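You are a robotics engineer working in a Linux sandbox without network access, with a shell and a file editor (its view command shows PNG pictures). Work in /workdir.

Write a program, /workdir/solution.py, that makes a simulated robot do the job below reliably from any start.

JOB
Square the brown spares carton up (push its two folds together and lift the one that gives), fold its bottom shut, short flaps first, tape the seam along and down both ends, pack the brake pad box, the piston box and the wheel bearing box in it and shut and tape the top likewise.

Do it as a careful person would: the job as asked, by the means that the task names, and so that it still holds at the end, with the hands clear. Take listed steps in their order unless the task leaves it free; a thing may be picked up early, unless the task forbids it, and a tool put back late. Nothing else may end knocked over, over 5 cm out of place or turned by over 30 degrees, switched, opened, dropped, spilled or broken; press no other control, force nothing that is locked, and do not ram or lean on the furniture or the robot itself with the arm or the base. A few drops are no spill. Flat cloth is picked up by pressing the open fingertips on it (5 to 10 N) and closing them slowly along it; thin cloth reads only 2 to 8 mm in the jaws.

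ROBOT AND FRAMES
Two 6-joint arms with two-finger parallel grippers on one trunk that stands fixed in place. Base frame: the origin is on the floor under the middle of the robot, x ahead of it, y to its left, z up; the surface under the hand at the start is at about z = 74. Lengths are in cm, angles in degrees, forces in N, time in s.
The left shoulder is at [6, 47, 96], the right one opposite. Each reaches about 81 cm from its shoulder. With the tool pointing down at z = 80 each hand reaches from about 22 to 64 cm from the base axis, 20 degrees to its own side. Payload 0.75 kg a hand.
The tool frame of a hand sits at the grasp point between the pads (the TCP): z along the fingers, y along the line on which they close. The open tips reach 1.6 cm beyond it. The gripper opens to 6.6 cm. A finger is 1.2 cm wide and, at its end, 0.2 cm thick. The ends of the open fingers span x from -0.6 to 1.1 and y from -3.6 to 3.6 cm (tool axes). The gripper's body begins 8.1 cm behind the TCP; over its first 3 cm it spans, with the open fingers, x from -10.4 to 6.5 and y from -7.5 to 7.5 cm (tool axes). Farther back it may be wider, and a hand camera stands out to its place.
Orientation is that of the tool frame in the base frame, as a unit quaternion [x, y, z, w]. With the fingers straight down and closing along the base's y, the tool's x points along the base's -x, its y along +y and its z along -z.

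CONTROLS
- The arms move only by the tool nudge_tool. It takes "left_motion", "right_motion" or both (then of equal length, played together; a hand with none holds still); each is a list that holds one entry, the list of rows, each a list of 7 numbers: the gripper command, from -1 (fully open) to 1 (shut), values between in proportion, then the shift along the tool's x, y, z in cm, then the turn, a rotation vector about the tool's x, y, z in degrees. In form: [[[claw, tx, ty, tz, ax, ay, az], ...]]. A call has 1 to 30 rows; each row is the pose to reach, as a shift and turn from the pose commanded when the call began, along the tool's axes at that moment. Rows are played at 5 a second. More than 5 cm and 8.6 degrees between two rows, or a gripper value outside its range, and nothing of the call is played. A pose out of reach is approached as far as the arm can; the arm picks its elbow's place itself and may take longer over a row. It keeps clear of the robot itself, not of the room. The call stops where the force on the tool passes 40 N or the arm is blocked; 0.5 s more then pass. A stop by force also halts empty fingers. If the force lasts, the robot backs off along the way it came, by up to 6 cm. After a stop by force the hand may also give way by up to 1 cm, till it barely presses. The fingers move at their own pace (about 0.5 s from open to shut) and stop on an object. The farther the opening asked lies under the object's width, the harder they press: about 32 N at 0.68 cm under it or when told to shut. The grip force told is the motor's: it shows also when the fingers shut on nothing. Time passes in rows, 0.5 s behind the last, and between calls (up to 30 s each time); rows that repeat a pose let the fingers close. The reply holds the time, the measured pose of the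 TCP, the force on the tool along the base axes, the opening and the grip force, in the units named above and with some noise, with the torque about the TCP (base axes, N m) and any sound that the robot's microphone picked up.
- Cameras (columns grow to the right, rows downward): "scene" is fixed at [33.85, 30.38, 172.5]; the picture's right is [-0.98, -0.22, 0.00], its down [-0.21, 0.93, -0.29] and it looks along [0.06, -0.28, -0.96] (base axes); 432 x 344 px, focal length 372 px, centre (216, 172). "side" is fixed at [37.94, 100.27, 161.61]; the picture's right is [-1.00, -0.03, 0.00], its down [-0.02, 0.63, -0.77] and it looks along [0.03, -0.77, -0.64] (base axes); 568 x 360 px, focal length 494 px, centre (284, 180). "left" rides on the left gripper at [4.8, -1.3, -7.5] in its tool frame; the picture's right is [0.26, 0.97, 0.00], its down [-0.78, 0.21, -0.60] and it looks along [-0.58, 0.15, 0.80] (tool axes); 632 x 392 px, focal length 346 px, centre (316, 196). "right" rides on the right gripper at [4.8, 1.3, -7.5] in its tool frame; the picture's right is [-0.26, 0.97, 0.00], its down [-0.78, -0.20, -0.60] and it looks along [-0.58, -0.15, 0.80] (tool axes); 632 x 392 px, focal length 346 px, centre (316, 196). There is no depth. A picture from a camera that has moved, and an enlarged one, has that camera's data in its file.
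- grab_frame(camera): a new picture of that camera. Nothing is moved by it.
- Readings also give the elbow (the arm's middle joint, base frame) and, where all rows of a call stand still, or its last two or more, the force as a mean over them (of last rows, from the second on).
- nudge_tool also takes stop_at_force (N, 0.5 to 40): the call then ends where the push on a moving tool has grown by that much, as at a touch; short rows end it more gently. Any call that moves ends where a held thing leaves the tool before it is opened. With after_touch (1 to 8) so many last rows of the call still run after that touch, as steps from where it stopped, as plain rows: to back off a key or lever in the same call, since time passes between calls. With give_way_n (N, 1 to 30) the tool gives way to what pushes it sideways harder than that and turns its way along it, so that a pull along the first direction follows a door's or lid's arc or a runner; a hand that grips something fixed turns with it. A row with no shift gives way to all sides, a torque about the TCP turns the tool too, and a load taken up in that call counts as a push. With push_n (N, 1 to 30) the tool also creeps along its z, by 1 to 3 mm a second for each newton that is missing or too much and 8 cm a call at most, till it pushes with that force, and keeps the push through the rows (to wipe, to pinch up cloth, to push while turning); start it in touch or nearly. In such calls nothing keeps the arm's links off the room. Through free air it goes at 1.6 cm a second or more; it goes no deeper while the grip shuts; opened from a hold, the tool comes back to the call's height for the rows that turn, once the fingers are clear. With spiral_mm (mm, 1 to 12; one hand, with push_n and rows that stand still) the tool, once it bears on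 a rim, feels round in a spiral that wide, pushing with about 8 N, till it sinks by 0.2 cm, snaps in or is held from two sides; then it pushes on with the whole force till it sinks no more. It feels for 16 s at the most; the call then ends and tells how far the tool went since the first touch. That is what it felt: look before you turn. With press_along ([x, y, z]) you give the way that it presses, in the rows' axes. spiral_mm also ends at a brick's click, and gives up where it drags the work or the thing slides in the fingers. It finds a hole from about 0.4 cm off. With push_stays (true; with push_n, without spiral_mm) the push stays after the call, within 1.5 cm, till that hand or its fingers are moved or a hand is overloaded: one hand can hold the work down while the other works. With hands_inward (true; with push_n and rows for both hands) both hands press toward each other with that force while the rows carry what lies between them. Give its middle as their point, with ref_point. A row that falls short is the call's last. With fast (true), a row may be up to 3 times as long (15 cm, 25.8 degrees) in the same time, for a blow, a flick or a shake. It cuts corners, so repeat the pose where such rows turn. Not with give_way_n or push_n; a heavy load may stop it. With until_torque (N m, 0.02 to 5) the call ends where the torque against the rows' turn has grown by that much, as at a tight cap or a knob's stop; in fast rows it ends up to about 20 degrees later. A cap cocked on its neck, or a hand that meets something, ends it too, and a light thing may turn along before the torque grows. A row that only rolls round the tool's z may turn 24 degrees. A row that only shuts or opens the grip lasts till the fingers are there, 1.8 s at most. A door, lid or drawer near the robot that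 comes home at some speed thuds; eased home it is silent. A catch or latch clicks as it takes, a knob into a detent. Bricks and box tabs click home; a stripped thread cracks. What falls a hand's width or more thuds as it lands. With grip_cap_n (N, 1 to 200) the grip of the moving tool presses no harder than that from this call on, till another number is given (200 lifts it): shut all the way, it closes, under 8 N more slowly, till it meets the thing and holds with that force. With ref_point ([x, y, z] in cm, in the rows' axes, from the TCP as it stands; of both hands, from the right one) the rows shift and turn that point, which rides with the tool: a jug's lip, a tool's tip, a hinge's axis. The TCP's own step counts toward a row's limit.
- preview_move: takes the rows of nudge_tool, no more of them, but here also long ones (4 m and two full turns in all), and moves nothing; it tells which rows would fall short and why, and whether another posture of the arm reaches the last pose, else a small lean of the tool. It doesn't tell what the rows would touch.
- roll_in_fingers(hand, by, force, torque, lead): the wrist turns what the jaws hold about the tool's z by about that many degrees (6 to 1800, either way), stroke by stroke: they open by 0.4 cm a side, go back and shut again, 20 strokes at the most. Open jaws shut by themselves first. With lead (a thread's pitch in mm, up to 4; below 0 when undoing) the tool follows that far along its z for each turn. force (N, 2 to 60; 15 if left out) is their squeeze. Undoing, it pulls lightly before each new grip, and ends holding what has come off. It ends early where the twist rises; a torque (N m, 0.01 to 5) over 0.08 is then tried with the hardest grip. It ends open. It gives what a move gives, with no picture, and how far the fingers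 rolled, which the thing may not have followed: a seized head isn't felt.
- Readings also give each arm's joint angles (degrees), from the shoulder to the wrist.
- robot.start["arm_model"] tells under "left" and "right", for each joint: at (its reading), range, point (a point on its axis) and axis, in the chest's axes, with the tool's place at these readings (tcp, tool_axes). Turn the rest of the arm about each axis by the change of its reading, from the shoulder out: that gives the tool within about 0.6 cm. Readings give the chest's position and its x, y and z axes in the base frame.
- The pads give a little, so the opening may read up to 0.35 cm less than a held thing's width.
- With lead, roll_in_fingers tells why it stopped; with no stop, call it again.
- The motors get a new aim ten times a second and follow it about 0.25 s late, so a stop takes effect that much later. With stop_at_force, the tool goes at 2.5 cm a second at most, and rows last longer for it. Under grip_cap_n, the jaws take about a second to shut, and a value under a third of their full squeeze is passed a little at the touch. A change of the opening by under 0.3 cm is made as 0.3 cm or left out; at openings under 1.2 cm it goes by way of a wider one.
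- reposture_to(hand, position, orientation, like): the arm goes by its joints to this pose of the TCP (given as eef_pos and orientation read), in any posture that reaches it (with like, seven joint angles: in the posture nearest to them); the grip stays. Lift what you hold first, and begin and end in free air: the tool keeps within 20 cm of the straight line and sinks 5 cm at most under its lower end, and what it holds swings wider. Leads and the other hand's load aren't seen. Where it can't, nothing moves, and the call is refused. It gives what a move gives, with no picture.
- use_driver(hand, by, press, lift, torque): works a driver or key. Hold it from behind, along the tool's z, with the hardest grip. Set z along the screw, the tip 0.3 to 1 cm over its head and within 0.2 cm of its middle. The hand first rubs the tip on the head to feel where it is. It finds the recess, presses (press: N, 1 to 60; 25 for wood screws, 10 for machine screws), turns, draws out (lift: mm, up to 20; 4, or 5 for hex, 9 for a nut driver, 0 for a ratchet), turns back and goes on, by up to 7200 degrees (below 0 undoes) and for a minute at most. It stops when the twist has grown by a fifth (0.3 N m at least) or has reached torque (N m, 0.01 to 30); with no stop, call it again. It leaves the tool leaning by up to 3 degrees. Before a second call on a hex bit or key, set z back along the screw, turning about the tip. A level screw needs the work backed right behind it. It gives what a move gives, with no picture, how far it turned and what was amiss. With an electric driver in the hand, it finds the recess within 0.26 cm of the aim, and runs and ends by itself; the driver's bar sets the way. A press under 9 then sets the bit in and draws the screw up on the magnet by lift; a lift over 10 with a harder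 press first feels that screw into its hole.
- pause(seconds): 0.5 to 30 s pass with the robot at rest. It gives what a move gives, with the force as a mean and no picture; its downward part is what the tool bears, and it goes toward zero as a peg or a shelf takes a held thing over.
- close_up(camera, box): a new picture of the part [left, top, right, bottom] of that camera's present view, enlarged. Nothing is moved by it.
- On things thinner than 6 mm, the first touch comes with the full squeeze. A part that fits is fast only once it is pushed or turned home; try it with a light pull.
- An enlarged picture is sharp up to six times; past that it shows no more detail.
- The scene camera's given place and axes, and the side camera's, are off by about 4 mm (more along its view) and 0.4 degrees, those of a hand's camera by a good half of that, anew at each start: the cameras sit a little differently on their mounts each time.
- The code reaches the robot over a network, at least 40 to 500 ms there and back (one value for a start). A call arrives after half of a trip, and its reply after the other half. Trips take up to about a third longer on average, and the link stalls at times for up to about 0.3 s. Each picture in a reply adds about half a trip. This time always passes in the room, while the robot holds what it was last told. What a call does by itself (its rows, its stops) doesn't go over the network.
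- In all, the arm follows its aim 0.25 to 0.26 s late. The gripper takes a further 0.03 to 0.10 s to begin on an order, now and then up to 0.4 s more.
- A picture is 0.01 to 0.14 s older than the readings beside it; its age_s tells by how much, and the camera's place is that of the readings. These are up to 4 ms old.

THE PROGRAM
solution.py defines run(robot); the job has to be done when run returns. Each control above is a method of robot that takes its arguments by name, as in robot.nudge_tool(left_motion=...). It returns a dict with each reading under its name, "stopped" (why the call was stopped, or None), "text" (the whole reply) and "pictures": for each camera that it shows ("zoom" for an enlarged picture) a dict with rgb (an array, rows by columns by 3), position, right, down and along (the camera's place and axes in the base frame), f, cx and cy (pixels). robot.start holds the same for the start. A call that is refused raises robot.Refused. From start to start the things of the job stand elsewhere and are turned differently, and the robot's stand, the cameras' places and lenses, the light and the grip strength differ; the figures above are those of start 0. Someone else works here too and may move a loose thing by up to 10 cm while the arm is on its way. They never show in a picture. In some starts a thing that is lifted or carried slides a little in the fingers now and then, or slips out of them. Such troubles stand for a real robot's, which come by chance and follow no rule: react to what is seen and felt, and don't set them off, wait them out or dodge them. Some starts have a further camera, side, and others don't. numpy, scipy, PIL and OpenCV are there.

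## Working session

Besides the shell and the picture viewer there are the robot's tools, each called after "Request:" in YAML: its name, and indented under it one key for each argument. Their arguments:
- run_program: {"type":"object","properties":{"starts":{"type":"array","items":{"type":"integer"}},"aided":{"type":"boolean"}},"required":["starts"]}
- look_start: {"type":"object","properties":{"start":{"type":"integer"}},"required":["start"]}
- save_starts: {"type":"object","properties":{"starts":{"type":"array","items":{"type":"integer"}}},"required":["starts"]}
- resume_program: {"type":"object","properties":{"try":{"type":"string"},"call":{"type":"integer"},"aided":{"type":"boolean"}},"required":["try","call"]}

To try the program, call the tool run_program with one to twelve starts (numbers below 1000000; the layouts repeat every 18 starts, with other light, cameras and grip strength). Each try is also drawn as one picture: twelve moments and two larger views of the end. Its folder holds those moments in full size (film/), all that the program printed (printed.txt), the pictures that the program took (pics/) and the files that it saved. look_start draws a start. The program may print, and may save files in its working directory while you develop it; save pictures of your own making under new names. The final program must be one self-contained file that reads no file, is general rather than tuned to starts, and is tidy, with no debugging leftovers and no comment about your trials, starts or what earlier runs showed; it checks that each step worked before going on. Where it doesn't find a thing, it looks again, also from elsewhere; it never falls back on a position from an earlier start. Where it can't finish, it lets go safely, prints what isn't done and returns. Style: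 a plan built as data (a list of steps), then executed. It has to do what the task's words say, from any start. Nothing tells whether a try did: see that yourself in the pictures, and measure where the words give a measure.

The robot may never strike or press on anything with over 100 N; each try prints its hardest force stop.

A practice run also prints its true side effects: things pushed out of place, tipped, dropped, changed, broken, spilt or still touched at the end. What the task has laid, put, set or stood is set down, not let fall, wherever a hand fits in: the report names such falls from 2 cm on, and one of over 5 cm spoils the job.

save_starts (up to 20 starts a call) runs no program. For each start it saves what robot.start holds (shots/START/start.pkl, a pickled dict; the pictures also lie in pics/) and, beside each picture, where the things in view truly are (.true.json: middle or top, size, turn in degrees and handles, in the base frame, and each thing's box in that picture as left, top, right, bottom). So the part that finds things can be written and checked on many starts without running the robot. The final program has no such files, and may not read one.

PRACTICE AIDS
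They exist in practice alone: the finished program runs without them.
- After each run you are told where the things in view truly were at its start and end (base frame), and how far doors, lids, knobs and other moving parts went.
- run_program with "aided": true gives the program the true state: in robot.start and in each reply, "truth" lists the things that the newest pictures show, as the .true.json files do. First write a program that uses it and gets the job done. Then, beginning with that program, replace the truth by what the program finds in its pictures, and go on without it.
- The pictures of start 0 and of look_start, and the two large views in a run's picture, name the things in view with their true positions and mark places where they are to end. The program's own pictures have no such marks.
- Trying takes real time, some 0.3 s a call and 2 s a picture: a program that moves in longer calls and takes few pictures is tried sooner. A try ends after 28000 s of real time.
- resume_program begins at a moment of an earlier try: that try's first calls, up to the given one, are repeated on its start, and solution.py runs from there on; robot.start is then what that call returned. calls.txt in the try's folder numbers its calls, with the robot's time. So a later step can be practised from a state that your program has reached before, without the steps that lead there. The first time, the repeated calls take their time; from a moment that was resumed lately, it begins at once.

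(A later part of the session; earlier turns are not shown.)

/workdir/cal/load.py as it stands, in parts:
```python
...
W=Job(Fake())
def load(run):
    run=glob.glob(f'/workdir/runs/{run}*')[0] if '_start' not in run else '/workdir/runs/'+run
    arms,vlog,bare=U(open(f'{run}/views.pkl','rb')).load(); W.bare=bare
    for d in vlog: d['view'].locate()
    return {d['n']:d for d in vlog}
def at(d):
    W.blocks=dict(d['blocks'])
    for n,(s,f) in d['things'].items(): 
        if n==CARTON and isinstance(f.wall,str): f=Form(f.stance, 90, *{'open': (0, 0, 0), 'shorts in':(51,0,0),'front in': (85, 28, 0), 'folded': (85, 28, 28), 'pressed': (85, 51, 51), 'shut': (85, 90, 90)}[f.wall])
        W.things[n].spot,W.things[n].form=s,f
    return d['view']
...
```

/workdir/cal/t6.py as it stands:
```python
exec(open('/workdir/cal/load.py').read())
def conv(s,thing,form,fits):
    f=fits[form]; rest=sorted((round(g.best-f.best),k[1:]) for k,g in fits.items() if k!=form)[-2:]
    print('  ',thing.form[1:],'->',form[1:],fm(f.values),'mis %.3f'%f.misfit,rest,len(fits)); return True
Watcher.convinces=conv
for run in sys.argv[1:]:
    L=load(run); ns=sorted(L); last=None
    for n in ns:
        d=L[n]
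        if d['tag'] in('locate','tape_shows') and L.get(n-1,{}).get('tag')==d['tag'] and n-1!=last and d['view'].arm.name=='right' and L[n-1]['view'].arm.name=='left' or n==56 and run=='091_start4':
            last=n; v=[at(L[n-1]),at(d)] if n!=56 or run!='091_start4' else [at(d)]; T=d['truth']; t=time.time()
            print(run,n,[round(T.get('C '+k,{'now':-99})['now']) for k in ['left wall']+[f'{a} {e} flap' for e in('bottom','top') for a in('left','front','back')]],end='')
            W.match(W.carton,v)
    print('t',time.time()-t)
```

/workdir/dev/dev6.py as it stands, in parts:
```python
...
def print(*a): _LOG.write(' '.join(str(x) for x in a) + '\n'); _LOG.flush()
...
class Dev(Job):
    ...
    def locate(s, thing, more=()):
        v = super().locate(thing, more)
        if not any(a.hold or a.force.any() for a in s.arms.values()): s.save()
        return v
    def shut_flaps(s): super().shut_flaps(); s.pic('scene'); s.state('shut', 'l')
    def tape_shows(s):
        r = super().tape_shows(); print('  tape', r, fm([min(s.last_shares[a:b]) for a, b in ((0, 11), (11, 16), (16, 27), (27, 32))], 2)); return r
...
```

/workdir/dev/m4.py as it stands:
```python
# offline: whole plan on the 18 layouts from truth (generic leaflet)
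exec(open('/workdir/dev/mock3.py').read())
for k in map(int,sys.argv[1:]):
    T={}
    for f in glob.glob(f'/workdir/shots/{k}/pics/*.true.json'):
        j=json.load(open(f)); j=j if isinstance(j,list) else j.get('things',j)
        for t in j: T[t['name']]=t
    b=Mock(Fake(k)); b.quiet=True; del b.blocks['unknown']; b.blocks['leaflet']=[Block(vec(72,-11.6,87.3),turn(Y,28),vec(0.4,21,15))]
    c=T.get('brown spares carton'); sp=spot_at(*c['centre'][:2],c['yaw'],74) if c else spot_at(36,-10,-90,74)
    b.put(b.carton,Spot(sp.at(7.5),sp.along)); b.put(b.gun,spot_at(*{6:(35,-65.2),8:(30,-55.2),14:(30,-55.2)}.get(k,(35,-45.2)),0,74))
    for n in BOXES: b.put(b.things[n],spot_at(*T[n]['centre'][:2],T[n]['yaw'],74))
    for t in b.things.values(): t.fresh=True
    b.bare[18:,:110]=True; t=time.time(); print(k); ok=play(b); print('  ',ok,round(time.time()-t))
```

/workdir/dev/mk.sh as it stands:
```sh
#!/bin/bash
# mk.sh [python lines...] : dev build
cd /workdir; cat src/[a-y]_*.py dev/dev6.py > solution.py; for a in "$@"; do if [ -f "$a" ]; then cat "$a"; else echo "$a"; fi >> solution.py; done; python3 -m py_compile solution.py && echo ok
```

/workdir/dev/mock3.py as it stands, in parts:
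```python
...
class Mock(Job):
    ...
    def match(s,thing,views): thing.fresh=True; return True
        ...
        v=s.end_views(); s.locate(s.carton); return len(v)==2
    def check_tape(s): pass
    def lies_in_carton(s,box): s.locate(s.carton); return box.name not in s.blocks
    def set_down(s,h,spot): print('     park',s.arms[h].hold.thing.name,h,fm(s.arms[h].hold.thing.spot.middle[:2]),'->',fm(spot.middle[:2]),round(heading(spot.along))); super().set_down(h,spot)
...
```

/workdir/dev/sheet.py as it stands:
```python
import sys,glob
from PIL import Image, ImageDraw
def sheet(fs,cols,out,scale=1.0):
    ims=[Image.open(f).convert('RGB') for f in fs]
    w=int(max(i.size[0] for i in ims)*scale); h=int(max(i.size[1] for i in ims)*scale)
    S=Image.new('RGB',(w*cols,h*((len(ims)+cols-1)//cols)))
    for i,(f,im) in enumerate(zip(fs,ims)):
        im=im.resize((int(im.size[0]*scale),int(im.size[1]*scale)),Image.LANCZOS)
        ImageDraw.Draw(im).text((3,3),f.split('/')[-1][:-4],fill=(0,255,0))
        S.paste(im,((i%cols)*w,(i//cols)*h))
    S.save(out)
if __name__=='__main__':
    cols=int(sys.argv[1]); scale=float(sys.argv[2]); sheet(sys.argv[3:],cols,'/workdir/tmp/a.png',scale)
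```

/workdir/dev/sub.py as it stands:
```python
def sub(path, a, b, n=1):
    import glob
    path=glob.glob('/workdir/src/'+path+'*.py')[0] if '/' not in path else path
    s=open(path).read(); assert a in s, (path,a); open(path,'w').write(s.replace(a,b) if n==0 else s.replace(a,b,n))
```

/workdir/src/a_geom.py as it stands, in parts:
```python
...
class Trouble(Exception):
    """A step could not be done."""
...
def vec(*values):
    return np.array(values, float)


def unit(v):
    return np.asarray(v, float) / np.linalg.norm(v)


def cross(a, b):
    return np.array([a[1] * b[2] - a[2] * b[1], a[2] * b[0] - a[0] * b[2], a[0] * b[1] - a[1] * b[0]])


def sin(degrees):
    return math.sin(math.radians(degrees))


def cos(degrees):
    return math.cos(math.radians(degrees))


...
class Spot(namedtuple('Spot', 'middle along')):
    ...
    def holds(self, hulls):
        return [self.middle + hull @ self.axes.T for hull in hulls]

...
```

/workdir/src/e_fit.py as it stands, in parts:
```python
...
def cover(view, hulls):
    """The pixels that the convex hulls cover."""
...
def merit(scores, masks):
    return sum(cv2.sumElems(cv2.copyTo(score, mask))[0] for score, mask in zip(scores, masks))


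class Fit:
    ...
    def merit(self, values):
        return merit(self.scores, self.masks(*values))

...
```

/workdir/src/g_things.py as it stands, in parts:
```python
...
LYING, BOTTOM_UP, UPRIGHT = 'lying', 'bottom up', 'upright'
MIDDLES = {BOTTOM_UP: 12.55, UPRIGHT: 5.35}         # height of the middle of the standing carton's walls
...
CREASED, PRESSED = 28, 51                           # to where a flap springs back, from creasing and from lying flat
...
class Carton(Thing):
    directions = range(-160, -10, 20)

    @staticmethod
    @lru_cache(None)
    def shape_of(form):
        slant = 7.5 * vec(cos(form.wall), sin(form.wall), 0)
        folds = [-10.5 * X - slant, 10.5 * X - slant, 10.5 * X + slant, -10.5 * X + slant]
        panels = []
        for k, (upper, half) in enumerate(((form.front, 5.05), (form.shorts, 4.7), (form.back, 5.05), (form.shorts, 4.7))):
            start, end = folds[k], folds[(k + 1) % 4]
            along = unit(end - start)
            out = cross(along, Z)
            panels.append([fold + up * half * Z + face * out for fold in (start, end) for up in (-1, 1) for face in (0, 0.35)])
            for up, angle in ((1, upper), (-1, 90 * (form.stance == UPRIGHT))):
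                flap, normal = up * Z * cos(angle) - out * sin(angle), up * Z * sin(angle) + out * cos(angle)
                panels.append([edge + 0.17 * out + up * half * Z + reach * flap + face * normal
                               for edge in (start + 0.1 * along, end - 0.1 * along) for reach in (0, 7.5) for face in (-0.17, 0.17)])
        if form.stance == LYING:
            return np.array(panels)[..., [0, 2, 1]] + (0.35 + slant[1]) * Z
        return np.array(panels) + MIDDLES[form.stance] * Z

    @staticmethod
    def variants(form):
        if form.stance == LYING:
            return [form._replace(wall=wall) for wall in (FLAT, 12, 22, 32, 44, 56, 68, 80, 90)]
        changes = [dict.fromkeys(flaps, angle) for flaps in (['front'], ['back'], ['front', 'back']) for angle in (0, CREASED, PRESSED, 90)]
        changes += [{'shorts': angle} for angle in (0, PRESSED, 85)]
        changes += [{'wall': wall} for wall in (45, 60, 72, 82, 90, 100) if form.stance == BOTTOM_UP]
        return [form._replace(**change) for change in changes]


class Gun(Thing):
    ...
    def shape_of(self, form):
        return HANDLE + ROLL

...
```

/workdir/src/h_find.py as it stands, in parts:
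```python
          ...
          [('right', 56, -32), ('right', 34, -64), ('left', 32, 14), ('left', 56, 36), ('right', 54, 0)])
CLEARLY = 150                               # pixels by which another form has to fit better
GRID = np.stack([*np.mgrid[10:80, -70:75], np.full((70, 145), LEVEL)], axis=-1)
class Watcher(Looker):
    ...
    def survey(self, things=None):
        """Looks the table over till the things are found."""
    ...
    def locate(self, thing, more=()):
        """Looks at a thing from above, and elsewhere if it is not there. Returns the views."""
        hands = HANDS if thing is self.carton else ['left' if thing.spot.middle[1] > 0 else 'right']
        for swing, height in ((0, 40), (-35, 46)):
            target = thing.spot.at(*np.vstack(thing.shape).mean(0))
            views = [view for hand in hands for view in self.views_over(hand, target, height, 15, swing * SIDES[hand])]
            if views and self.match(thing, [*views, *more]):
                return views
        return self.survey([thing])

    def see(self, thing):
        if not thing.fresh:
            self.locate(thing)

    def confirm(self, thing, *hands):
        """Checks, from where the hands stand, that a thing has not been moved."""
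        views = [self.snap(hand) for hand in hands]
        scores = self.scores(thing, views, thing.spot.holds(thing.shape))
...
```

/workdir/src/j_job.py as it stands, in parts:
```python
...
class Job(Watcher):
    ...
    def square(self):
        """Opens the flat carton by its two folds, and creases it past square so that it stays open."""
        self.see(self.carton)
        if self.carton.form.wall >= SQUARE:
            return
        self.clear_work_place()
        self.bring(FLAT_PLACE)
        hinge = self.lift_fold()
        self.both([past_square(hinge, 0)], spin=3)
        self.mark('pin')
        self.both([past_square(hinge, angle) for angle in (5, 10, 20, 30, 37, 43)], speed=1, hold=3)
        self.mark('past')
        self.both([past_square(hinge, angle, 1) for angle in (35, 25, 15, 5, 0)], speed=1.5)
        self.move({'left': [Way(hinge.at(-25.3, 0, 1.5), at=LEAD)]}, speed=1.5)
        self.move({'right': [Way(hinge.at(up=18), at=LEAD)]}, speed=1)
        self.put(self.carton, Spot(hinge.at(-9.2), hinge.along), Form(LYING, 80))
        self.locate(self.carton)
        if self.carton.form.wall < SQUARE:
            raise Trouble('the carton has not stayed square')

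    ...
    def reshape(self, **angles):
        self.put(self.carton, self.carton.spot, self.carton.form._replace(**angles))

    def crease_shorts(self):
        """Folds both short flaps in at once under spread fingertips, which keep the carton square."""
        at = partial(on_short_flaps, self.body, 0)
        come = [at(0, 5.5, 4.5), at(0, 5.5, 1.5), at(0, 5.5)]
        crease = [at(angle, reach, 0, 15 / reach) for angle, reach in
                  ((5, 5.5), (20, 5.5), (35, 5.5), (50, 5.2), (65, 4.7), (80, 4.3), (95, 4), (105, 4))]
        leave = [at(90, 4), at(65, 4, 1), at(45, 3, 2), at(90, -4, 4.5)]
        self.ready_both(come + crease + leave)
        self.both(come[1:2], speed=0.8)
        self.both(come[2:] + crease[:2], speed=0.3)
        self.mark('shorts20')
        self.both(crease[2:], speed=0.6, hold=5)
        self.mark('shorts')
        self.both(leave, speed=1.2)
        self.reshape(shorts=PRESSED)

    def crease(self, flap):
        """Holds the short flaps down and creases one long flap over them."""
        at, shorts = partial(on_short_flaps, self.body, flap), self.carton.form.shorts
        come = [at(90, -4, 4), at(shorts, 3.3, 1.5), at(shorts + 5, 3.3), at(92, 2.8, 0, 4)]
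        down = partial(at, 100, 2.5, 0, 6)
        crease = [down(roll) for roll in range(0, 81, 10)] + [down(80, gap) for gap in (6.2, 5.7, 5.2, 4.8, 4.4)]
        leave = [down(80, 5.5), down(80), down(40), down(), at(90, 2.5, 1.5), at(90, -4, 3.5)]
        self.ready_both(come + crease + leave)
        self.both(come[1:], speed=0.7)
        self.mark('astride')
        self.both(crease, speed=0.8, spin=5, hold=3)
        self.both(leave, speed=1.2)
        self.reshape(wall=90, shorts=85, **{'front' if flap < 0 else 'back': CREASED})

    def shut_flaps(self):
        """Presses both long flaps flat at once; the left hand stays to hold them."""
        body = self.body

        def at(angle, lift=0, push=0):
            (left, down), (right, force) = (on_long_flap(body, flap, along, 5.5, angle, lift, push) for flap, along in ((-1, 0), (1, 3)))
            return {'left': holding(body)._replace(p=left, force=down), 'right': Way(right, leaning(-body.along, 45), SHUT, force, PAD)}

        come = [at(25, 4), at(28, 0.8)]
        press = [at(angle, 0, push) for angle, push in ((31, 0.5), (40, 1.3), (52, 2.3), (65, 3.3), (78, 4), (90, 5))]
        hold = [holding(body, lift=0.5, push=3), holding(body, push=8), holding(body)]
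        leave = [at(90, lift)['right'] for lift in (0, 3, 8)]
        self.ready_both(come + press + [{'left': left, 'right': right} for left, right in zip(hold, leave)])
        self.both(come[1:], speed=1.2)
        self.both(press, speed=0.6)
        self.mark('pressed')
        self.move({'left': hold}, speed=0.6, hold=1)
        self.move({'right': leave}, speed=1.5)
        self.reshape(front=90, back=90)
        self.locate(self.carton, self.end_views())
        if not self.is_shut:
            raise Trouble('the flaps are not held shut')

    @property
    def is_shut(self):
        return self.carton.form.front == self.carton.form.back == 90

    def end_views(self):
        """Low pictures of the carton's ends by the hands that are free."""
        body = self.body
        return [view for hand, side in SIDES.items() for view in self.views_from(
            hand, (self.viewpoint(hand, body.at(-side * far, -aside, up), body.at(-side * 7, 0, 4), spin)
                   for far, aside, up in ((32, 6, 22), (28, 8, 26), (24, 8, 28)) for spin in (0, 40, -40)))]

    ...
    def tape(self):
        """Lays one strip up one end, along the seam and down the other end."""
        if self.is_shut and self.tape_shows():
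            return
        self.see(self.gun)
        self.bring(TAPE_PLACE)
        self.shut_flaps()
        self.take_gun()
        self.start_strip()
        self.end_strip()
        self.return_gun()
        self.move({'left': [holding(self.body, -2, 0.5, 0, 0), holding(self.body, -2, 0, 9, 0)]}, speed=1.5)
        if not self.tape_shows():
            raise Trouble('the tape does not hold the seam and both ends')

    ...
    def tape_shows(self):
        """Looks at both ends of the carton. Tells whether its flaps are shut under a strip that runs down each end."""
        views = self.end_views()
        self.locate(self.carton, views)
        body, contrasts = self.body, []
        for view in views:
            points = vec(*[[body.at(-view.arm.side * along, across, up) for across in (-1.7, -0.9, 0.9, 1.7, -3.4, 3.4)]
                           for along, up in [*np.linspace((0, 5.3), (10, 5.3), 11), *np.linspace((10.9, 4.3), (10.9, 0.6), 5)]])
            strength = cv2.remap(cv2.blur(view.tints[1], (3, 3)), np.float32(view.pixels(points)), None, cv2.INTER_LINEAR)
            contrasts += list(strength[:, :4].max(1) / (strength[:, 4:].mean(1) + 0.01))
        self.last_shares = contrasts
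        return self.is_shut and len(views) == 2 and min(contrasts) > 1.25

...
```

View /workdir/tmp/a.png

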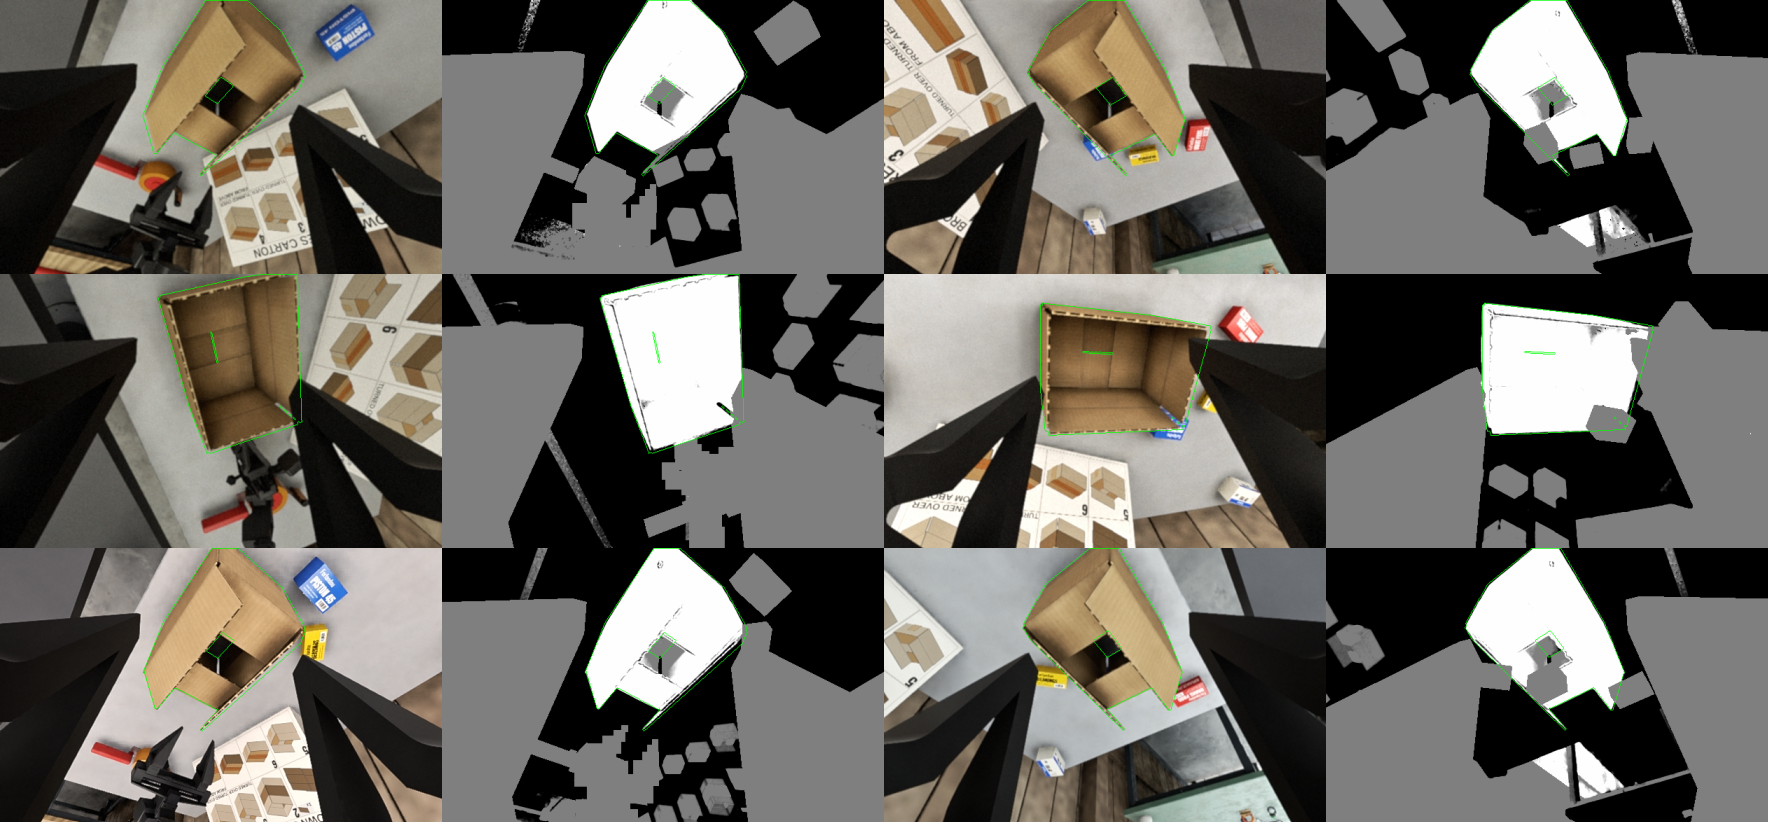

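```bash
cd /workdir && cat > tmp/ed.py <<'EOF'
exec(open('/workdir/dev/sub.py').read())
s=open('/workdir/src/g_things.py').read()
a=s.index('        slant = 7.5 * vec(cos(form.wall)'); b=s.index('    @staticmethod\n    def variants')
s=s[:a]+'''        slant = 7.5 * vec(cos(form.wall), sin(form.wall), 0)
        folds = [-10.5 * X - slant, 10.5 * X - slant, 10.5 * X + slant, -10.5 * X + slant]
        walls, flaps = [], []
        for k, (angle, half) in enumerate(((form.front, 5.05), (form.shorts, 4.7), (form.back, 5.05), (form.shorts, 4.7))):
            start, end = folds[k], folds[(k + 1) % 4]
            along = unit(end - start)
            out, foot = cross(along, Z), 5.35 if form.stance == UPRIGHT else half + 7.5
            walls.append(vec(*[fold + up * Z + face * out for fold in (start, end) for up in (-foot, half) for face in (0, 0.35)]))
            flap, normal = Z * cos(angle) - out * sin(angle), Z * sin(angle) + out * cos(angle)
            flaps.append(vec(*[edge + 0.17 * out + half * Z + reach * flap + face * normal
                               for edge in (start + 0.1 * along, end - 0.1 * along) for reach in (0, 7.5) for face in (-0.17, 0.17)]))
        if form.stance == LYING:
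            return [hull[:, [0, 2, 1]] + (0.35 + slant[1]) * Z for hull in walls + flaps]
        return [hull + MIDDLES[form.stance] * Z for hull in [np.vstack(walls), *flaps]]

'''+s[b:]
s=s.replace("if form.stance == BOTTOM_UP]","if form.stance == BOTTOM_UP and not form.shorts]")
open('/workdir/src/g_things.py','w').write(s)
sub('h_','CLEARLY = 150 ','CLEARLY = 500 ')
sub('j_','self.reshape(shorts=PRESSED)','self.reshape(wall=90, shorts=PRESSED)')
sub('j_','self.reshape(wall=90, shorts=85,','self.reshape(shorts=85,')
EOF
python3 tmp/ed.py; grep -n "np.vstack(thing.shape)\|np.vstack(self.carton.shape)" src/*.py; sed -i "s/print('  ',thing.form\[1:\],'->',form\[1:\]/print('  ',thing.form[1:],'->',form[1:] if form!=thing.form else '='/" cal/t6.py; python3 cal/t6.py 088_start0 091_start4 089_start0 2>&1 | cut -c10-200 | sed 's/, /,/g' | grep -v "(2,0,0,0) ->"
```

```text
src/h_find.py:46:            middle = LEVEL + np.vstack(thing.shape)[:, 2].mean()
src/h_find.py:84:            target = thing.spot.at(*np.vstack(thing.shape).mean(0))
src/j_job.py:402:                 for block in blocks_round(self.carton.spot.toward(FLAT_PLACE, share), [np.vstack(self.carton.shape)])]
0 29 [78,0,0,0,0,0,0]   (80,0,0,0) -> = (42.7 -4.9 -94.8) mis 0.038 [(-3910,(90,0,0,0)),(-1188,(68,0,0,0))] 4
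0 33 [86,0,0,0,0,0,0]   (90,0,0,0) -> = (40.3 0.4 -90.9) mis 0.020 [(58,(90,0,90,0)),(59,(90,0,28,0))] 4
0 37 [88,88,27,-2,0,-1,2]   (90,85,28,0) -> = (40.3 0.8 -90.9) mis 0.011 [(-1033,(90,85,51,0)),(-16,(90,51,28,0))] 4
0 41 [88,88,27,29,0,2,-1]   (90,85,28,28) -> (90,85,28,90) (40.2 0.7 -90.7) mis 0.007 [(-950,(90,85,28,28)),(-557,(90,85,28,51))] 7
0 45 [90,84,27,27,0,1,0]   (90,85,28,28) -> = (40.5 -16.1 -100.4) mis 0.008 [(-365,(90,85,28,51)),(83,(90,85,28,90))] 4
0 49 [90,84,27,27,0,1,0]   (90,85,90,90) -> (90,85,28,90) (40.6 -16.1 -100.4) mis 0.009 [(-442,(90,85,51,90)),(-89,(90,85,28,28))] 7
0 51 [90,84,27,27,0,1,0]   (90,85,90,90) -> (90,85,28,28) (40.5 -15.9 -100.4) mis 0.029 [(-1455,(90,85,90,28)),(-1083,(90,85,28,90))] 7
0 58 [90,87,51,52,0,1,1]   (90,85,90,90) -> (90,85,51,51) (38.0 -16.1 -101.8) mis 0.003 [(-429,(90,85,90,51)),(-199,(90,85,51,90))] 7
0 60 [90,87,51,52,0,1,1]   (90,85,90,90) -> (90,85,51,51) (38.0 -16.1 -101.4) mis 0.027 [(-1342,(90,85,90,51)),(-503,(90,85,51,90))] 7
0 65 [90,87,51,51,0,1,1]   (90,85,90,90) -> (90,85,51,51) (40.6 -16.1 -101.0) mis 0.005 [(-254,(90,85,28,51)),(-108,(90,85,51,90))] 7
0 69 [90,87,51,51,0,1,1]   (90,85,90,90) -> (90,85,51,51) (40.7 -16.1 -100.9) mis 0.006 [(-463,(90,85,90,51)),(-148,(90,85,51,90))] 7
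0 71 [90,87,51,51,0,1,1]   (90,85,90,90) -> (90,85,51,51) (40.6 -16.1 -101.0) mis 0.032 [(-1374,(90,85,28,51)),(-539,(90,85,51,90))] 7
336380004883
4 36 [77,0,1,0,0,0,-1]   (80,0,0,0) -> = (43.5 -2.9 -87.1) mis 0.012 [(-3494,(68,0,0,0)),(-3333,(90,0,0,0))] 4
4 40 [86,0,1,0,0,1,-1]   (90,0,0,0) -> = (40.5 0.4 -90.5) mis 0.020 [(-132,(90,0,28,0)),(-112,(90,0,51,0))] 4
4 44 [88,87,30,-2,0,0,2]   (90,85,28,0) -> = (40.5 0.8 -90.4) mis 0.005 [(-1313,(90,85,51,0)),(30,(90,51,28,0))] 4
4 48 [90,84,30,29,0,2,0]   (90,85,28,28) -> (90,85,28,90) (40.3 0.7 -91.5) mis 0.007 [(-717,(90,85,28,51)),(-675,(90,85,28,28))] 7
4 53 [90,84,30,29,0,1,0]   (90,85,28,28) -> = (41.1 -16.1 -97.6) mis 0.014 [(-728,(90,85,51,28)),(-676,(90,85,28,90))] 4
4 56 [88,90,90,30,0,0,-1]   (90,85,90,90) -> = (37.9 -15.2 -110.6) mis 0.019 [(36,(90,85,28,28)),(189,(90,85,90,28))] 4
4 62 [87,89,53,-6,0,0,2]   (90,85,90,90) -> (90,85,90,28) (29.4 -10.8 -45.2) mis 0.233 [(-389,(90,85,51,28)),(-114,(90,51,90,28))] 7
4 64 [87,89,53,-6,0,0,2]   (90,85,90,90) -> (90,85,90,28) (29.4 -10.6 -46.0) mis 0.225 [(-135,(90,51,90,28)),(-134,(90,0,90,28))] 7
4 66 [87,89,53,-6,0,0,2]   (90,85,90,90) -> (90,0,90,90) (29.1 -9.9 -48.5) mis 0.237 [(-801,(90,85,90,28)),(-629,(90,0,90,51))] 7
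4 68 [87,89,53,-6,0,0,2]   (90,85,90,90) -> (90,0,90,90) (29.2 -10.0 -48.1) mis 0.238 [(-805,(90,85,90,28)),(-604,(90,0,90,51))] 7
893493652344
0 45 [90,84,27,27,0,1,0]   (90,85,28,28) -> = (40.5 -16.1 -101.0) mis 0.008 [(-410,(90,85,28,51)),(41,(90,85,28,90))] 4
0 53 [90,90,90,90,0,-1,2]   (90,85,90,90) -> = (40.3 -16.1 -102.7) mis 0.013 [(-1271,(90,85,51,90)),(-850,(90,85,90,51))] 4
0 55 [90,90,90,90,0,-1,2]   (90,85,90,90) -> = (40.2 -16.1 -102.6) mis 0.010 [(-1632,(90,85,28,90)),(-822,(90,85,90,51))] 4
0 64 [90,90,90,90,0,-1,2]   (90,85,90,90) -> = (40.7 -16.3 -103.6) mis 0.010 [(-1147,(90,85,51,90)),(-784,(90,85,90,51))] 4
0 68 [90,90,90,90,1,-1,1]   (90,0,0,0) -> = (40.9 0.5 -90.6) mis 0.014 [(140,(90,0,90,0)),(146,(90,0,28,0))] 4
0 70 [90,90,90,90,1,-1,1]   (90,0,0,0) -> = (40.9 0.5 -90.7) mis 0.024 [(158,(90,0,90,0)),(163,(90,0,28,0))] 4
0 75 [90,90,90,90,1,-1,1]   (90,0,0,0) -> = (40.9 0.5 -90.9) mis 0.025 [(161,(90,0,90,0)),(163,(90,0,28,0))] 4
0 77 [90,90,90,90,1,-1,1]   (90,0,0,0) -> = (40.8 0.5 -90.9) mis 0.022 [(161,(90,0,90,0)),(172,(90,0,28,0))] 4
0 82 [90,90,90,90,1,-1,1]   (90,0,0,0) -> = (40.9 0.5 -90.8) mis 0.025 [(173,(90,0,90,0)),(175,(90,0,28,0))] 4
0 84 [90,90,90,90,1,-1,1]   (90,0,0,0) -> = (40.8 0.5 -90.7) mis 0.023 [(192,(90,0,90,0)),(195,(90,0,28,0))] 4
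0 89 [90,90,90,90,1,-1,1]   (90,0,0,0) -> = (40.8 0.4 -91.0) mis 0.026 [(220,(90,0,51,0)),(220,(90,0,90,0))] 4
0 93 [90,90,90,90,84,-1,26]   (90,85,28,0) -> = (40.8 0.4 -90.6) mis 0.005 [(-743,(90,85,90,0)),(-8,(90,51,28,0))] 4
0 97 [90,90,90,90,84,26,26]   (90,85,28,28) -> = (40.8 0.5 -90.6) mis 0.007 [(-615,(90,85,90,90)),(67,(90,85,28,90))] 4
0 102 [90,90,90,90,84,26,26]   (90,85,28,28) -> = (39.5 -15.7 -100.6) mis 0.003 [(-824,(90,85,28,90)),(-687,(90,51,28,28))] 4
0 110 [90,90,90,90,90,90,90]   (90,85,90,90) -> = (39.0 -15.5 -102.7) mis 0.012 [(-1510,(90,85,51,90)),(-775,(90,85,90,51))] 4
0 112 [90,90,90,90,90,90,90]   (90,85,90,90) -> = (39.1 -15.5 -102.7) mis 0.015 [(-1626,(90,85,51,90)),(-676,(90,85,90,51))] 4
0 121 [90,90,90,90,90,90,90]   (90,85,90,90) -> = (39.2 -16.0 -102.4) mis 0.013 [(-1470,(90,85,51,90)),(-652,(90,85,90,51))] 4
044692993164
```

```bash
cd /workdir && cat > tmp/ed.py <<'EOF'
exec(open('/workdir/dev/sub.py').read())
sub('g_','for angle in (0, CREASED, PRESSED, 90)]','for angle in (0, CREASED, PRESSED)]')
sub('h_','CLEARLY = 500 ','CLEARLY = 700 ')
sub('h_','''            if views and self.match(thing, [*views, *more]):
                return views
        return self.survey([thing])
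''','''            if views and self.match(thing, [*views, *more]):
                return [*views, *more]
        return self.survey([thing])

    def rule_out(self, views, **angles):
        """Tells whether the views speak against these angles of the carton's flaps."""
        carton, scores = self.carton, self.scores(self.carton, views)
        seen, other = (merit(scores, [cover(view, carton.spot.holds(carton.shape_of(form))) for view in views])
                       for form in (carton.form, carton.form._replace(**angles)))
        return seen - other > 120
''')
sub('j_','''                self.locate(self.carton)
                if not getattr(self.carton.form, flaps):
                    raise''','''                if not self.rule_out(self.locate(self.carton), **{flaps: 0}):
                    self.reshape(**{flaps: 0})
                    raise''')
sub('j_','''        self.locate(self.carton, self.end_views())
        if not self.is_shut:
            raise Trouble('the flaps are not held shut')

    @property
    def is_shut(self):
        return self.carton.form.front == self.carton.form.back == 90
''','''        if not self.shows_shut(self.end_views()):
            raise Trouble('the flaps are not held shut')

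    def shows_shut(self, views):
        views = self.locate(self.carton, views)
        return self.carton.form.front == self.carton.form.back == 90 and self.rule_out(views, back=PRESSED)
''')
sub('j_','if self.is_shut and self.tape_shows():','if self.carton.form.back == 90 and self.tape_shows():')
sub('j_','''        views = self.end_views()
        self.locate(self.carton, views)
''','''        views = self.end_views()
        shut = self.shows_shut(views)
''')
sub('j_','return self.is_shut and len(views)','return shut and len(views)')
sub('/workdir/dev/mock3.py','    def check_tape(s): pass','    def check_tape(s): pass\n    def rule_out(s,v,**a): return True')
sub('/workdir/dev/dev6.py','    def shut_flaps(s):','''    def rule_out(s, views, **angles):
        c = s.carton; sc = s.scores(c, views)
        a, b = (merit(sc, [cover(v, c.spot.holds(c.shape_of(f))) for v in views]) for f in (c.form, c.form._replace(**angles)))
        print('  rule out', angles, round(a - b)); return super().rule_out(views, **angles)
    def shut_flaps(s):''')
EOF
python3 tmp/ed.py; cat > tmp/t.py <<'EOF'
exec(open('/workdir/cal/load.py').read())
for run,items in (('088_start0',[((36,37),'front'),((40,41),'back'),((57,58),'back'),((58,60),'back')]),('089_start0',[((92,93),'front'),((96,97),'back'),((53,),'back'),((55,),'back'),((110,),'back'),((112,),'back')]),('091_start4',[((43,44),'front'),((47,48),'back'),((56,),'back')])):
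    L=load(run)
    for ns,fl in items:
        v=[at(L[n]) for n in ns]; c=W.carton; f=c.form; W.match(c,v); c.form=f; sc=W.scores(c,v)
        m=lambda f: merit(sc,[cover(x,c.spot.holds(c.shape_of(f))) for x in v])
        print(run,ns,f[1:],fl,[(a,round(m(f)-m(f._replace(**{fl:a})))) for a in (0,28,51)],'shorts0',round(m(f)-m(f._replace(shorts=0))))
EOF
python3 tmp/t.py; python3 dev/m4.py 0 1 2>&1 | tail
```

```text
088_start0 (36, 37) (90, 85, 28, 0) front [(0, 1928), (28, 0), (51, 1033)] shorts0 7035
088_start0 (40, 41) (90, 85, 28, 28) back [(0, 7691), (28, 0), (51, 355)] shorts0 7365
088_start0 (57, 58) (90, 85, 90, 90) back [(0, 10066), (28, 1749), (51, -190)] shorts0 5560
088_start0 (58, 60) (90, 85, 90, 90) back [(0, 10648), (28, 2079), (51, -493)] shorts0 5161
089_start0 (92, 93) (90, 85, 28, 0) front [(0, 1147), (28, 0), (51, 942)] shorts0 7592
089_start0 (96, 97) (90, 85, 28, 28) back [(0, 12280), (28, 0), (51, 708)] shorts0 7101
089_start0 (53,) (90, 85, 90, 90) back [(0, 3758), (28, 1320), (51, 470)] shorts0 5229
089_start0 (55,) (90, 85, 90, 90) back [(0, 3517), (28, 1801), (51, 403)] shorts0 4509
089_start0 (110,) (90, 85, 90, 90) back [(0, 5187), (28, 1622), (51, 485)] shorts0 8109
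089_start0 (112,) (90, 85, 90, 90) back [(0, 5396), (28, 2152), (51, 470)] shorts0 7966
091_start4 (43, 44) (90, 85, 28, 0) front [(0, 1916), (28, 0), (51, 1373)] shorts0 8151
091_start4 (47, 48) (90, 85, 28, 28) back [(0, 8189), (28, 0), (51, 263)] shorts0 8004
091_start4 (56,) (90, 85, 90, 90) back [(0, 5179), (28, -183), (51, 441)] shorts0 1916
0
     park brake pad box left (36 31) -> (36 32) 0
   True 3
1
     park brake pad box left (34 24) -> (36 32) 0
     park piston box left (46 15) -> (52 24) 0
   True 4
```

```bash
cd /workdir && cat > tmp/ed.py <<'EOF'
exec(open('/workdir/dev/sub.py').read())
sub('j_','''        return self.carton.form.front == self.carton.form.back == 90 and self.rule_out(views, back=PRESSED)''',
'''        return self.carton.form.front == 90 and all(self.rule_out(views, back=angle) for angle in (CREASED, PRESSED))''')
EOF
python3 tmp/ed.py; dev/mk.sh "FROM='091_start1'" "UNTIL=6" "TRIES=1"
```

```text
ok
```

Request:
resume_program:
  try: "091_start1"
  call: 196
  aided: true

```text
start 1: the program ran to its end; ended at 848 s after 168 calls; force stops 0; side effects: none; picture: runs/101_start1/film.png
truly, at the start (base frame, cm): brown spares carton middle [44.7, -5.0, 74.2], turned -83.0 degrees; brake pad box middle [33.9, 24.3, 75.5], turned 130.0 degrees; brown spares carton inside top [40.3, -5.5, 81.8], turned -83.0 degrees; piston box middle [46.4, 15.0, 76.6], turned -125.0 degrees; wheel bearing box middle [60.1, 16.8, 75.4], turned -154.0 degrees; brown spares carton front bottom flap middle [35.9, -6.1, 74.2], turned to 0.0 degrees (shut 90.0, open 0.0); brown spares carton left bottom flap middle [35.9, -3.0, 74.8], turned to 0.0 degrees (shut 90.0, open 0.0); brown spares carton back bottom flap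 middle [37.8, -20.9, 75.1], turned to 0.0 degrees (shut 90.0, open 0.0); brown spares carton right bottom flap middle [38.5, -23.9, 74.4], turned to -0.0 degrees (shut 90.0, open 0.0); brown spares carton left wall middle [44.3, -2.0, 74.8], turned to 2.0 degrees (shut 90.0, open 0.0); brown spares carton back wall middle [46.6, -19.8, 75.1], turned to 178.0 degrees (shut 90.0, open 0.0); brown spares carton right wall middle [47.0, -22.8, 74.4], turned to 2.0 degrees (shut 90.0, open 0.0); brown spares carton left top flap middle [52.8, -0.9, 74.8], turned to 0.0 degrees (shut 90.0, open 0.0); brown spares carton front top flap middle [53.5, -3.8, 74.2], turned to 0.0 degrees (shut 90.0, open 0.0); brown spares carton back top flap middle [55.4, -18.7, 75.1], turned to 0.0 degrees (shut 90.0, open 0.0); brown spares carton right top flap middle [55.4, -21.8, 74.4], turned to -0.0 degrees (shut 90.0, open 0.0)
truly, at the end (base frame, cm): brown spares carton middle [33.5, -15.2, 86.6], turned -100.0 degrees; brake pad box middle [38.0, 31.5, 75.5], turned -179.0 degrees; brown spares carton inside top [41.0, -16.6, 91.1], turned -100.0 degrees; piston box middle [51.8, 23.7, 76.6], turned 179.0 degrees; wheel bearing box middle [60.1, 16.8, 75.4], turned -154.0 degrees; brown spares carton right bottom flap middle [39.8, -23.4, 91.3], turned to 90.0 degrees (shut 90.0, open 0.0); brown spares carton front bottom flap middle [37.2, -15.9, 91.7], turned to 90.2 degrees (shut 90.0, open 0.0); brown spares carton left bottom flap middle [42.2, -9.8, 91.3], turned to 90.0 degrees (shut 90.0, open 0.0); brown spares carton back bottom flap middle [44.8, -17.3, 91.7], turned to 90.3 degrees (shut 90.0, open 0.0); brown spares carton right wall middle [39.2, -27.1, 86.6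], turned to 89.9 degrees (shut 90.0, open 0.0); brown spares carton left wall middle [42.9, -6.1, 86.6], turned to 89.9 degrees (shut 90.0, open 0.0); brown spares carton back wall middle [48.6, -17.9, 86.6], turned to 90.1 degrees (shut 90.0, open 0.0); brown spares carton right top flap middle [39.2, -27.1, 78.2], turned to 0.8 degrees (shut 90.0, open 0.0); brown spares carton left top flap middle [42.9, -6.1, 78.2], turned to 0.1 degrees (shut 90.0, open 0.0); brown spares carton front top flap middle [33.5, -15.2, 77.8], turned to -0.3 degrees (shut 90.0, open 0.0); brown spares carton back top flap middle [48.5, -17.9, 77.8], turned to 1.7 degrees (shut 90.0, open 0.0)
truly, parts that move: brown spares carton front bottom flap turns from 90 (shut) to 0 (open) degrees: 0 at the start, -1.4 to 90.3 on the way, 90.2 at the end; brown spares carton left bottom flap turns from 90 (shut) to 0 (open) degrees: 0 at the start, 0 to 114.3 on the way, 90 at the end; brown spares carton back bottom flap turns from 90 (shut) to 0 (open) degrees: 0 at the start, -1.4 to 90.4 on the way, 90.3 at the end; brown spares carton right bottom flap turns from 90 (shut) to 0 (open) degrees: -0 at the start, -0 to 114.6 on the way, 90 at the end; brown spares carton left wall turns from 90 (shut) to 0 (open) degrees: 2 at the start, 2 to 89.9 on the way, 89.9 at the end; brown spares carton back wall turns from 90 (shut) to 0 (open) degrees: 178 at the start, 90.1 to 178 on the way, 90.1 at the end; brown spares carton right wall turns from 90 (shut) to 0 (open) degrees: 2 at the start, 2 to 89.9 on the way, 89.9 at the end; brown spares carton left top flap turns from 90 (shut) to 0 (open) degrees: 0 at the start, 0 to 0.1 on the way, 0.1 at the end
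reached step 6 of 13
```

```bash
cd /workdir && cut -c1-200 runs/101_start1/log.txt; python3 dev/sheet.py 5 0.75 runs/101_start1/m*.png
```

```text
resumed 413.4 413.3
== 4 [413.4] fold its bottom shut
  [439] v47 confirm carton 7/125400 err(0.33 0.47 -0.60)
  [444.3] shorts20  C(40.9 0.2 86.6) y-85 W(85) b(19 19 0 0) t(0 1 0 1) |l e(0.2 0.1 -0.0) F(-3 7 2) |r e(0.3 -0.3 -0.2) F(-3 -7 1)
  [449.7] shorts  C(40.6 0.4 86.6) y-85 W(88) b(114 115 -1 -1) t(0 1 1 0) |l e(-0.2 -0.1 -0.3) F(1 -2 5) |r e(-0.3 0.1 -0.3) F(0 2 7)
  [479] v49 ok carton (90 51 0 0) (41.0 0.7 -86.7) err(0.39 0.27 -1.69) mis 0.020 firm 1337 next (90 85 0 0) 1 W(88) b(61 62 -1 -1) t(0 1 1 0)
  rule out {'shorts': 0} 7877
  [507] v51 confirm carton 783/130459 err(0.39 0.27 -1.69)
  [511.5] astride  C(40.6 0.3 86.6) y-85 W(88) b(105 102 -1 -1) t(0 1 1 0) |l e(-0.4 -0.1 -0.3) F(1 0 6) |r e(-0.2 0.0 -0.1) F(1 2 7)
  [552] v53 ok carton (90 85 28 0) (41.3 0.7 -85.4) err(0.37 0.33 0.62) mis 0.001 firm 1611 next (90 51 28 0) 10 W(88) b(88 80 30 -1) t(0 1 -1 2)
  rule out {'front': 0} 1894
  [573] v55 confirm carton 412/69939 err(0.37 0.33 0.62)
  [577.4] astride  C(40.9 0.4 86.6) y-86 W(88) b(95 95 30 -1) t(0 1 -1 2) |l e(-0.2 -0.2 0.2) F(2 -1 3) |r e(-0.0 0.1 0.2) F(3 2 4)
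  [611] v57 ok carton (90 85 28 28) (40.9 0.7 -85.7) err(0.29 0.37 0.33) mis 0.002 firm 1571 next (90 85 28 51) -406 W(88) b(88 88 30 29) t(0 1 2 -0)
  rule out {'back': 0} 8898
== 5 [610.9] tape its bottom
  [621] v58 ok tape g  (40.5 -44.9 0.2) err(0.51 0.31 0.20) mis 0.046 firm 433
  [638] v60 confirm carton 0/145714 err(0.29 0.37 0.33)
  [667] v62 ok carton (90 85 28 28) (41.1 -16.0 -98.5) err(0.44 0.33 0.48) mis 0.001 firm 1578 next (90 85 28 51) -457 W(90) b(84 84 29 29) t(0 1 1 0)
  [687] v64 confirm carton 597/113723 err(0.44 0.33 0.48)
  [692.3] pressed  C(41.0 -16.5 86.6) y-100 W(90) b(90 90 90 90) t(0 1 0 2) |l e(0.4 0.2 0.3) F(0 -1 10) |r e(0.2 -0.0 0.2) F(0 -4 14)
  [706] v66 ok carton (90 85 90 90) (41.8 -16.1 -100.1) err(0.39 0.51 -0.06) mis 0.008 firm 1476 next (90 85 28 90) -62 W(90) b(90 90 90 90) t(0 1 -4 6)
  rule out {'back': 28} 1544
  rule out {'back': 51} 862
  [705.9] shut C(41.5 -16.6 86.6) y-100 W(90) b(90 90 90 90) t(0 1 -4 6) |l e(-0.4 -0.3 0.2) F(-3 3 26)
  [712] v67 confirm tape g 847/37490 err(0.51 0.31 0.20)
  [721] v68 hold tape g (-0.9 0.4 3.8 -0.2) mis 0.054 w 2.18 err(-0.5 0.4 0.0) piv 98.8 true 99.3
  [723] v69 hold tape g (0.1 -0.1 -4.9 -0.0) mis 0.062 w 2.18 err(-0.3 0.4 -0.1) piv 100.1 true 102.9
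  [733] v70 hold tape g (-0.1 0.2 0.8 -0.2) mis 0.095 w 2.18 err(0.0 0.4 0.2) piv 100.9 true 102.7
  [737.1] wall roller(-13.5 -0.8 -5.3) slant 15 C(41.5 -16.6 86.6) y-100 W(90) b(90 90 90 90) t(0 1 -5 7) |l e(-0.3 -0.4 0.2) F(-1 2 27) |r e(0.1 0.0 0.0) F(-6 -8 -9)
   >> 743.0 ['heard=rip']
  [743.0] stick roller(-12.0 -1.1 -5.3) slant 15 C(41.5 -16.6 86.6) y-100 W(90) b(90 90 90 90) t(0 1 -5 6) |l e(-0.3 -0.4 0.2) F(-1 1 26) |r e(0.2 0.3 0.0) F(-3 2 -9)
   >> 747.7 ['heard=rip, rip']
  [747.7] up roller(-11.9 -0.7 -1.3) slant 22 C(41.5 -16.6 86.6) y-100 W(90) b(90 90 90 90) t(0 1 -5 6) |l e(-0.3 -0.4 0.2) F(-2 1 27) |r e(0.4 -0.3 0.4) F(8 13 0)
   >> 754.6 ['heard=rip']
  [755.7] edge roller(-9.1 -0.8 0.9) slant 24 C(41.5 -16.6 86.6) y-100 W(90) b(90 90 90 90) t(0 1 -5 6) |l e(-0.3 -0.4 0.2) F(-1 0 26) |r e(0.4 -0.1 0.2) F(6 6 4)
   >> 765.9 ['heard=rip, rip, rip, rip']
   >> 769.3 ['heard=rip, rip']
  [769.3] top roller(8.5 -0.6 0.9) slant 33 C(41.6 -16.8 86.6) y-100 W(90) b(90 90 90 90) t(0 1 -4 6) |l e(0.7 0.1 0.3) F(-1 1 20) |r e(0.5 -0.6 0.1) F(3 1 7)
   >> 779.5 ['heard=rip']
  [783.2] off roller(14.5 -0.6 -2.1) slant 49 C(41.3 -16.6 86.6) y-100 W(90) b(90 90 90 90) t(0 1 -2 5) |l e(0.4 0.1 0.3) F(0 2 27) |r e(0.0 -0.2 0.1) F(0 0 -3)
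   >> 789.1 ['heard=rip']
  [789.1] over roller(11.9 -0.8 -2.1) slant 53 C(41.3 -16.6 86.6) y-100 W(90) b(90 90 90 90) t(0 1 -2 5) |l e(0.4 0.1 0.3) F(0 1 27) |r e(-0.2 -0.3 -0.6) F(-2 -7 -2)
   >> 791.7 ['heard=rip, rip']
  [791.7] down54 roller(11.9 -0.7 -4.7) slant 53 C(41.3 -16.6 86.6) y-100 W(90) b(90 90 90 90) t(0 1 -2 5) |l e(0.4 0.1 0.3) F(0 1 28) |r e(-0.1 -0.2 -0.4) F(-1 -6 -2)
  [794.0] down50 roller(11.9 -0.2 -5.3) slant 50 C(41.2 -16.6 86.6) y-100 W(90) b(90 90 90 90) t(0 1 -2 4) |l e(0.5 0.1 0.3) F(0 0 26) |r e(0.2 -0.4 -0.0) F(0 -7 -5)
  [796.4] down44 roller(11.9 -0.2 -5.9) slant 44 C(41.2 -16.6 86.6) y-100 W(90) b(90 90 90 90) t(0 1 -2 4) |l e(0.5 0.1 0.3) F(0 0 27) |r e(0.2 -0.5 -0.4) F(-2 -8 -6)
   >> 798.7 ['heard=snap']
  [798.7] down38 roller(12.3 -0.1 -5.8) slant 38 C(41.2 -16.6 86.6) y-100 W(90) b(90 90 90 90) t(0 1 -1 4) |l e(0.5 0.1 0.4) F(-1 1 27) |r e(0.1 -0.8 -0.3) F(-2 -10 -3)
  [847] v74 ok carton (90 85 90 90) (41.4 -16.3 -100.1) err(0.35 0.27 -0.05) mis 0.007 firm 2535 next (90 85 0 90) -1097 W(90) b(90 90 90 90) t(0 1 0 2)
  rule out {'back': 28} 2424
  rule out {'back': 51} 1151
  tape True (1.34 1.98 1.70 2.00)
real 590 clock 847.4
```

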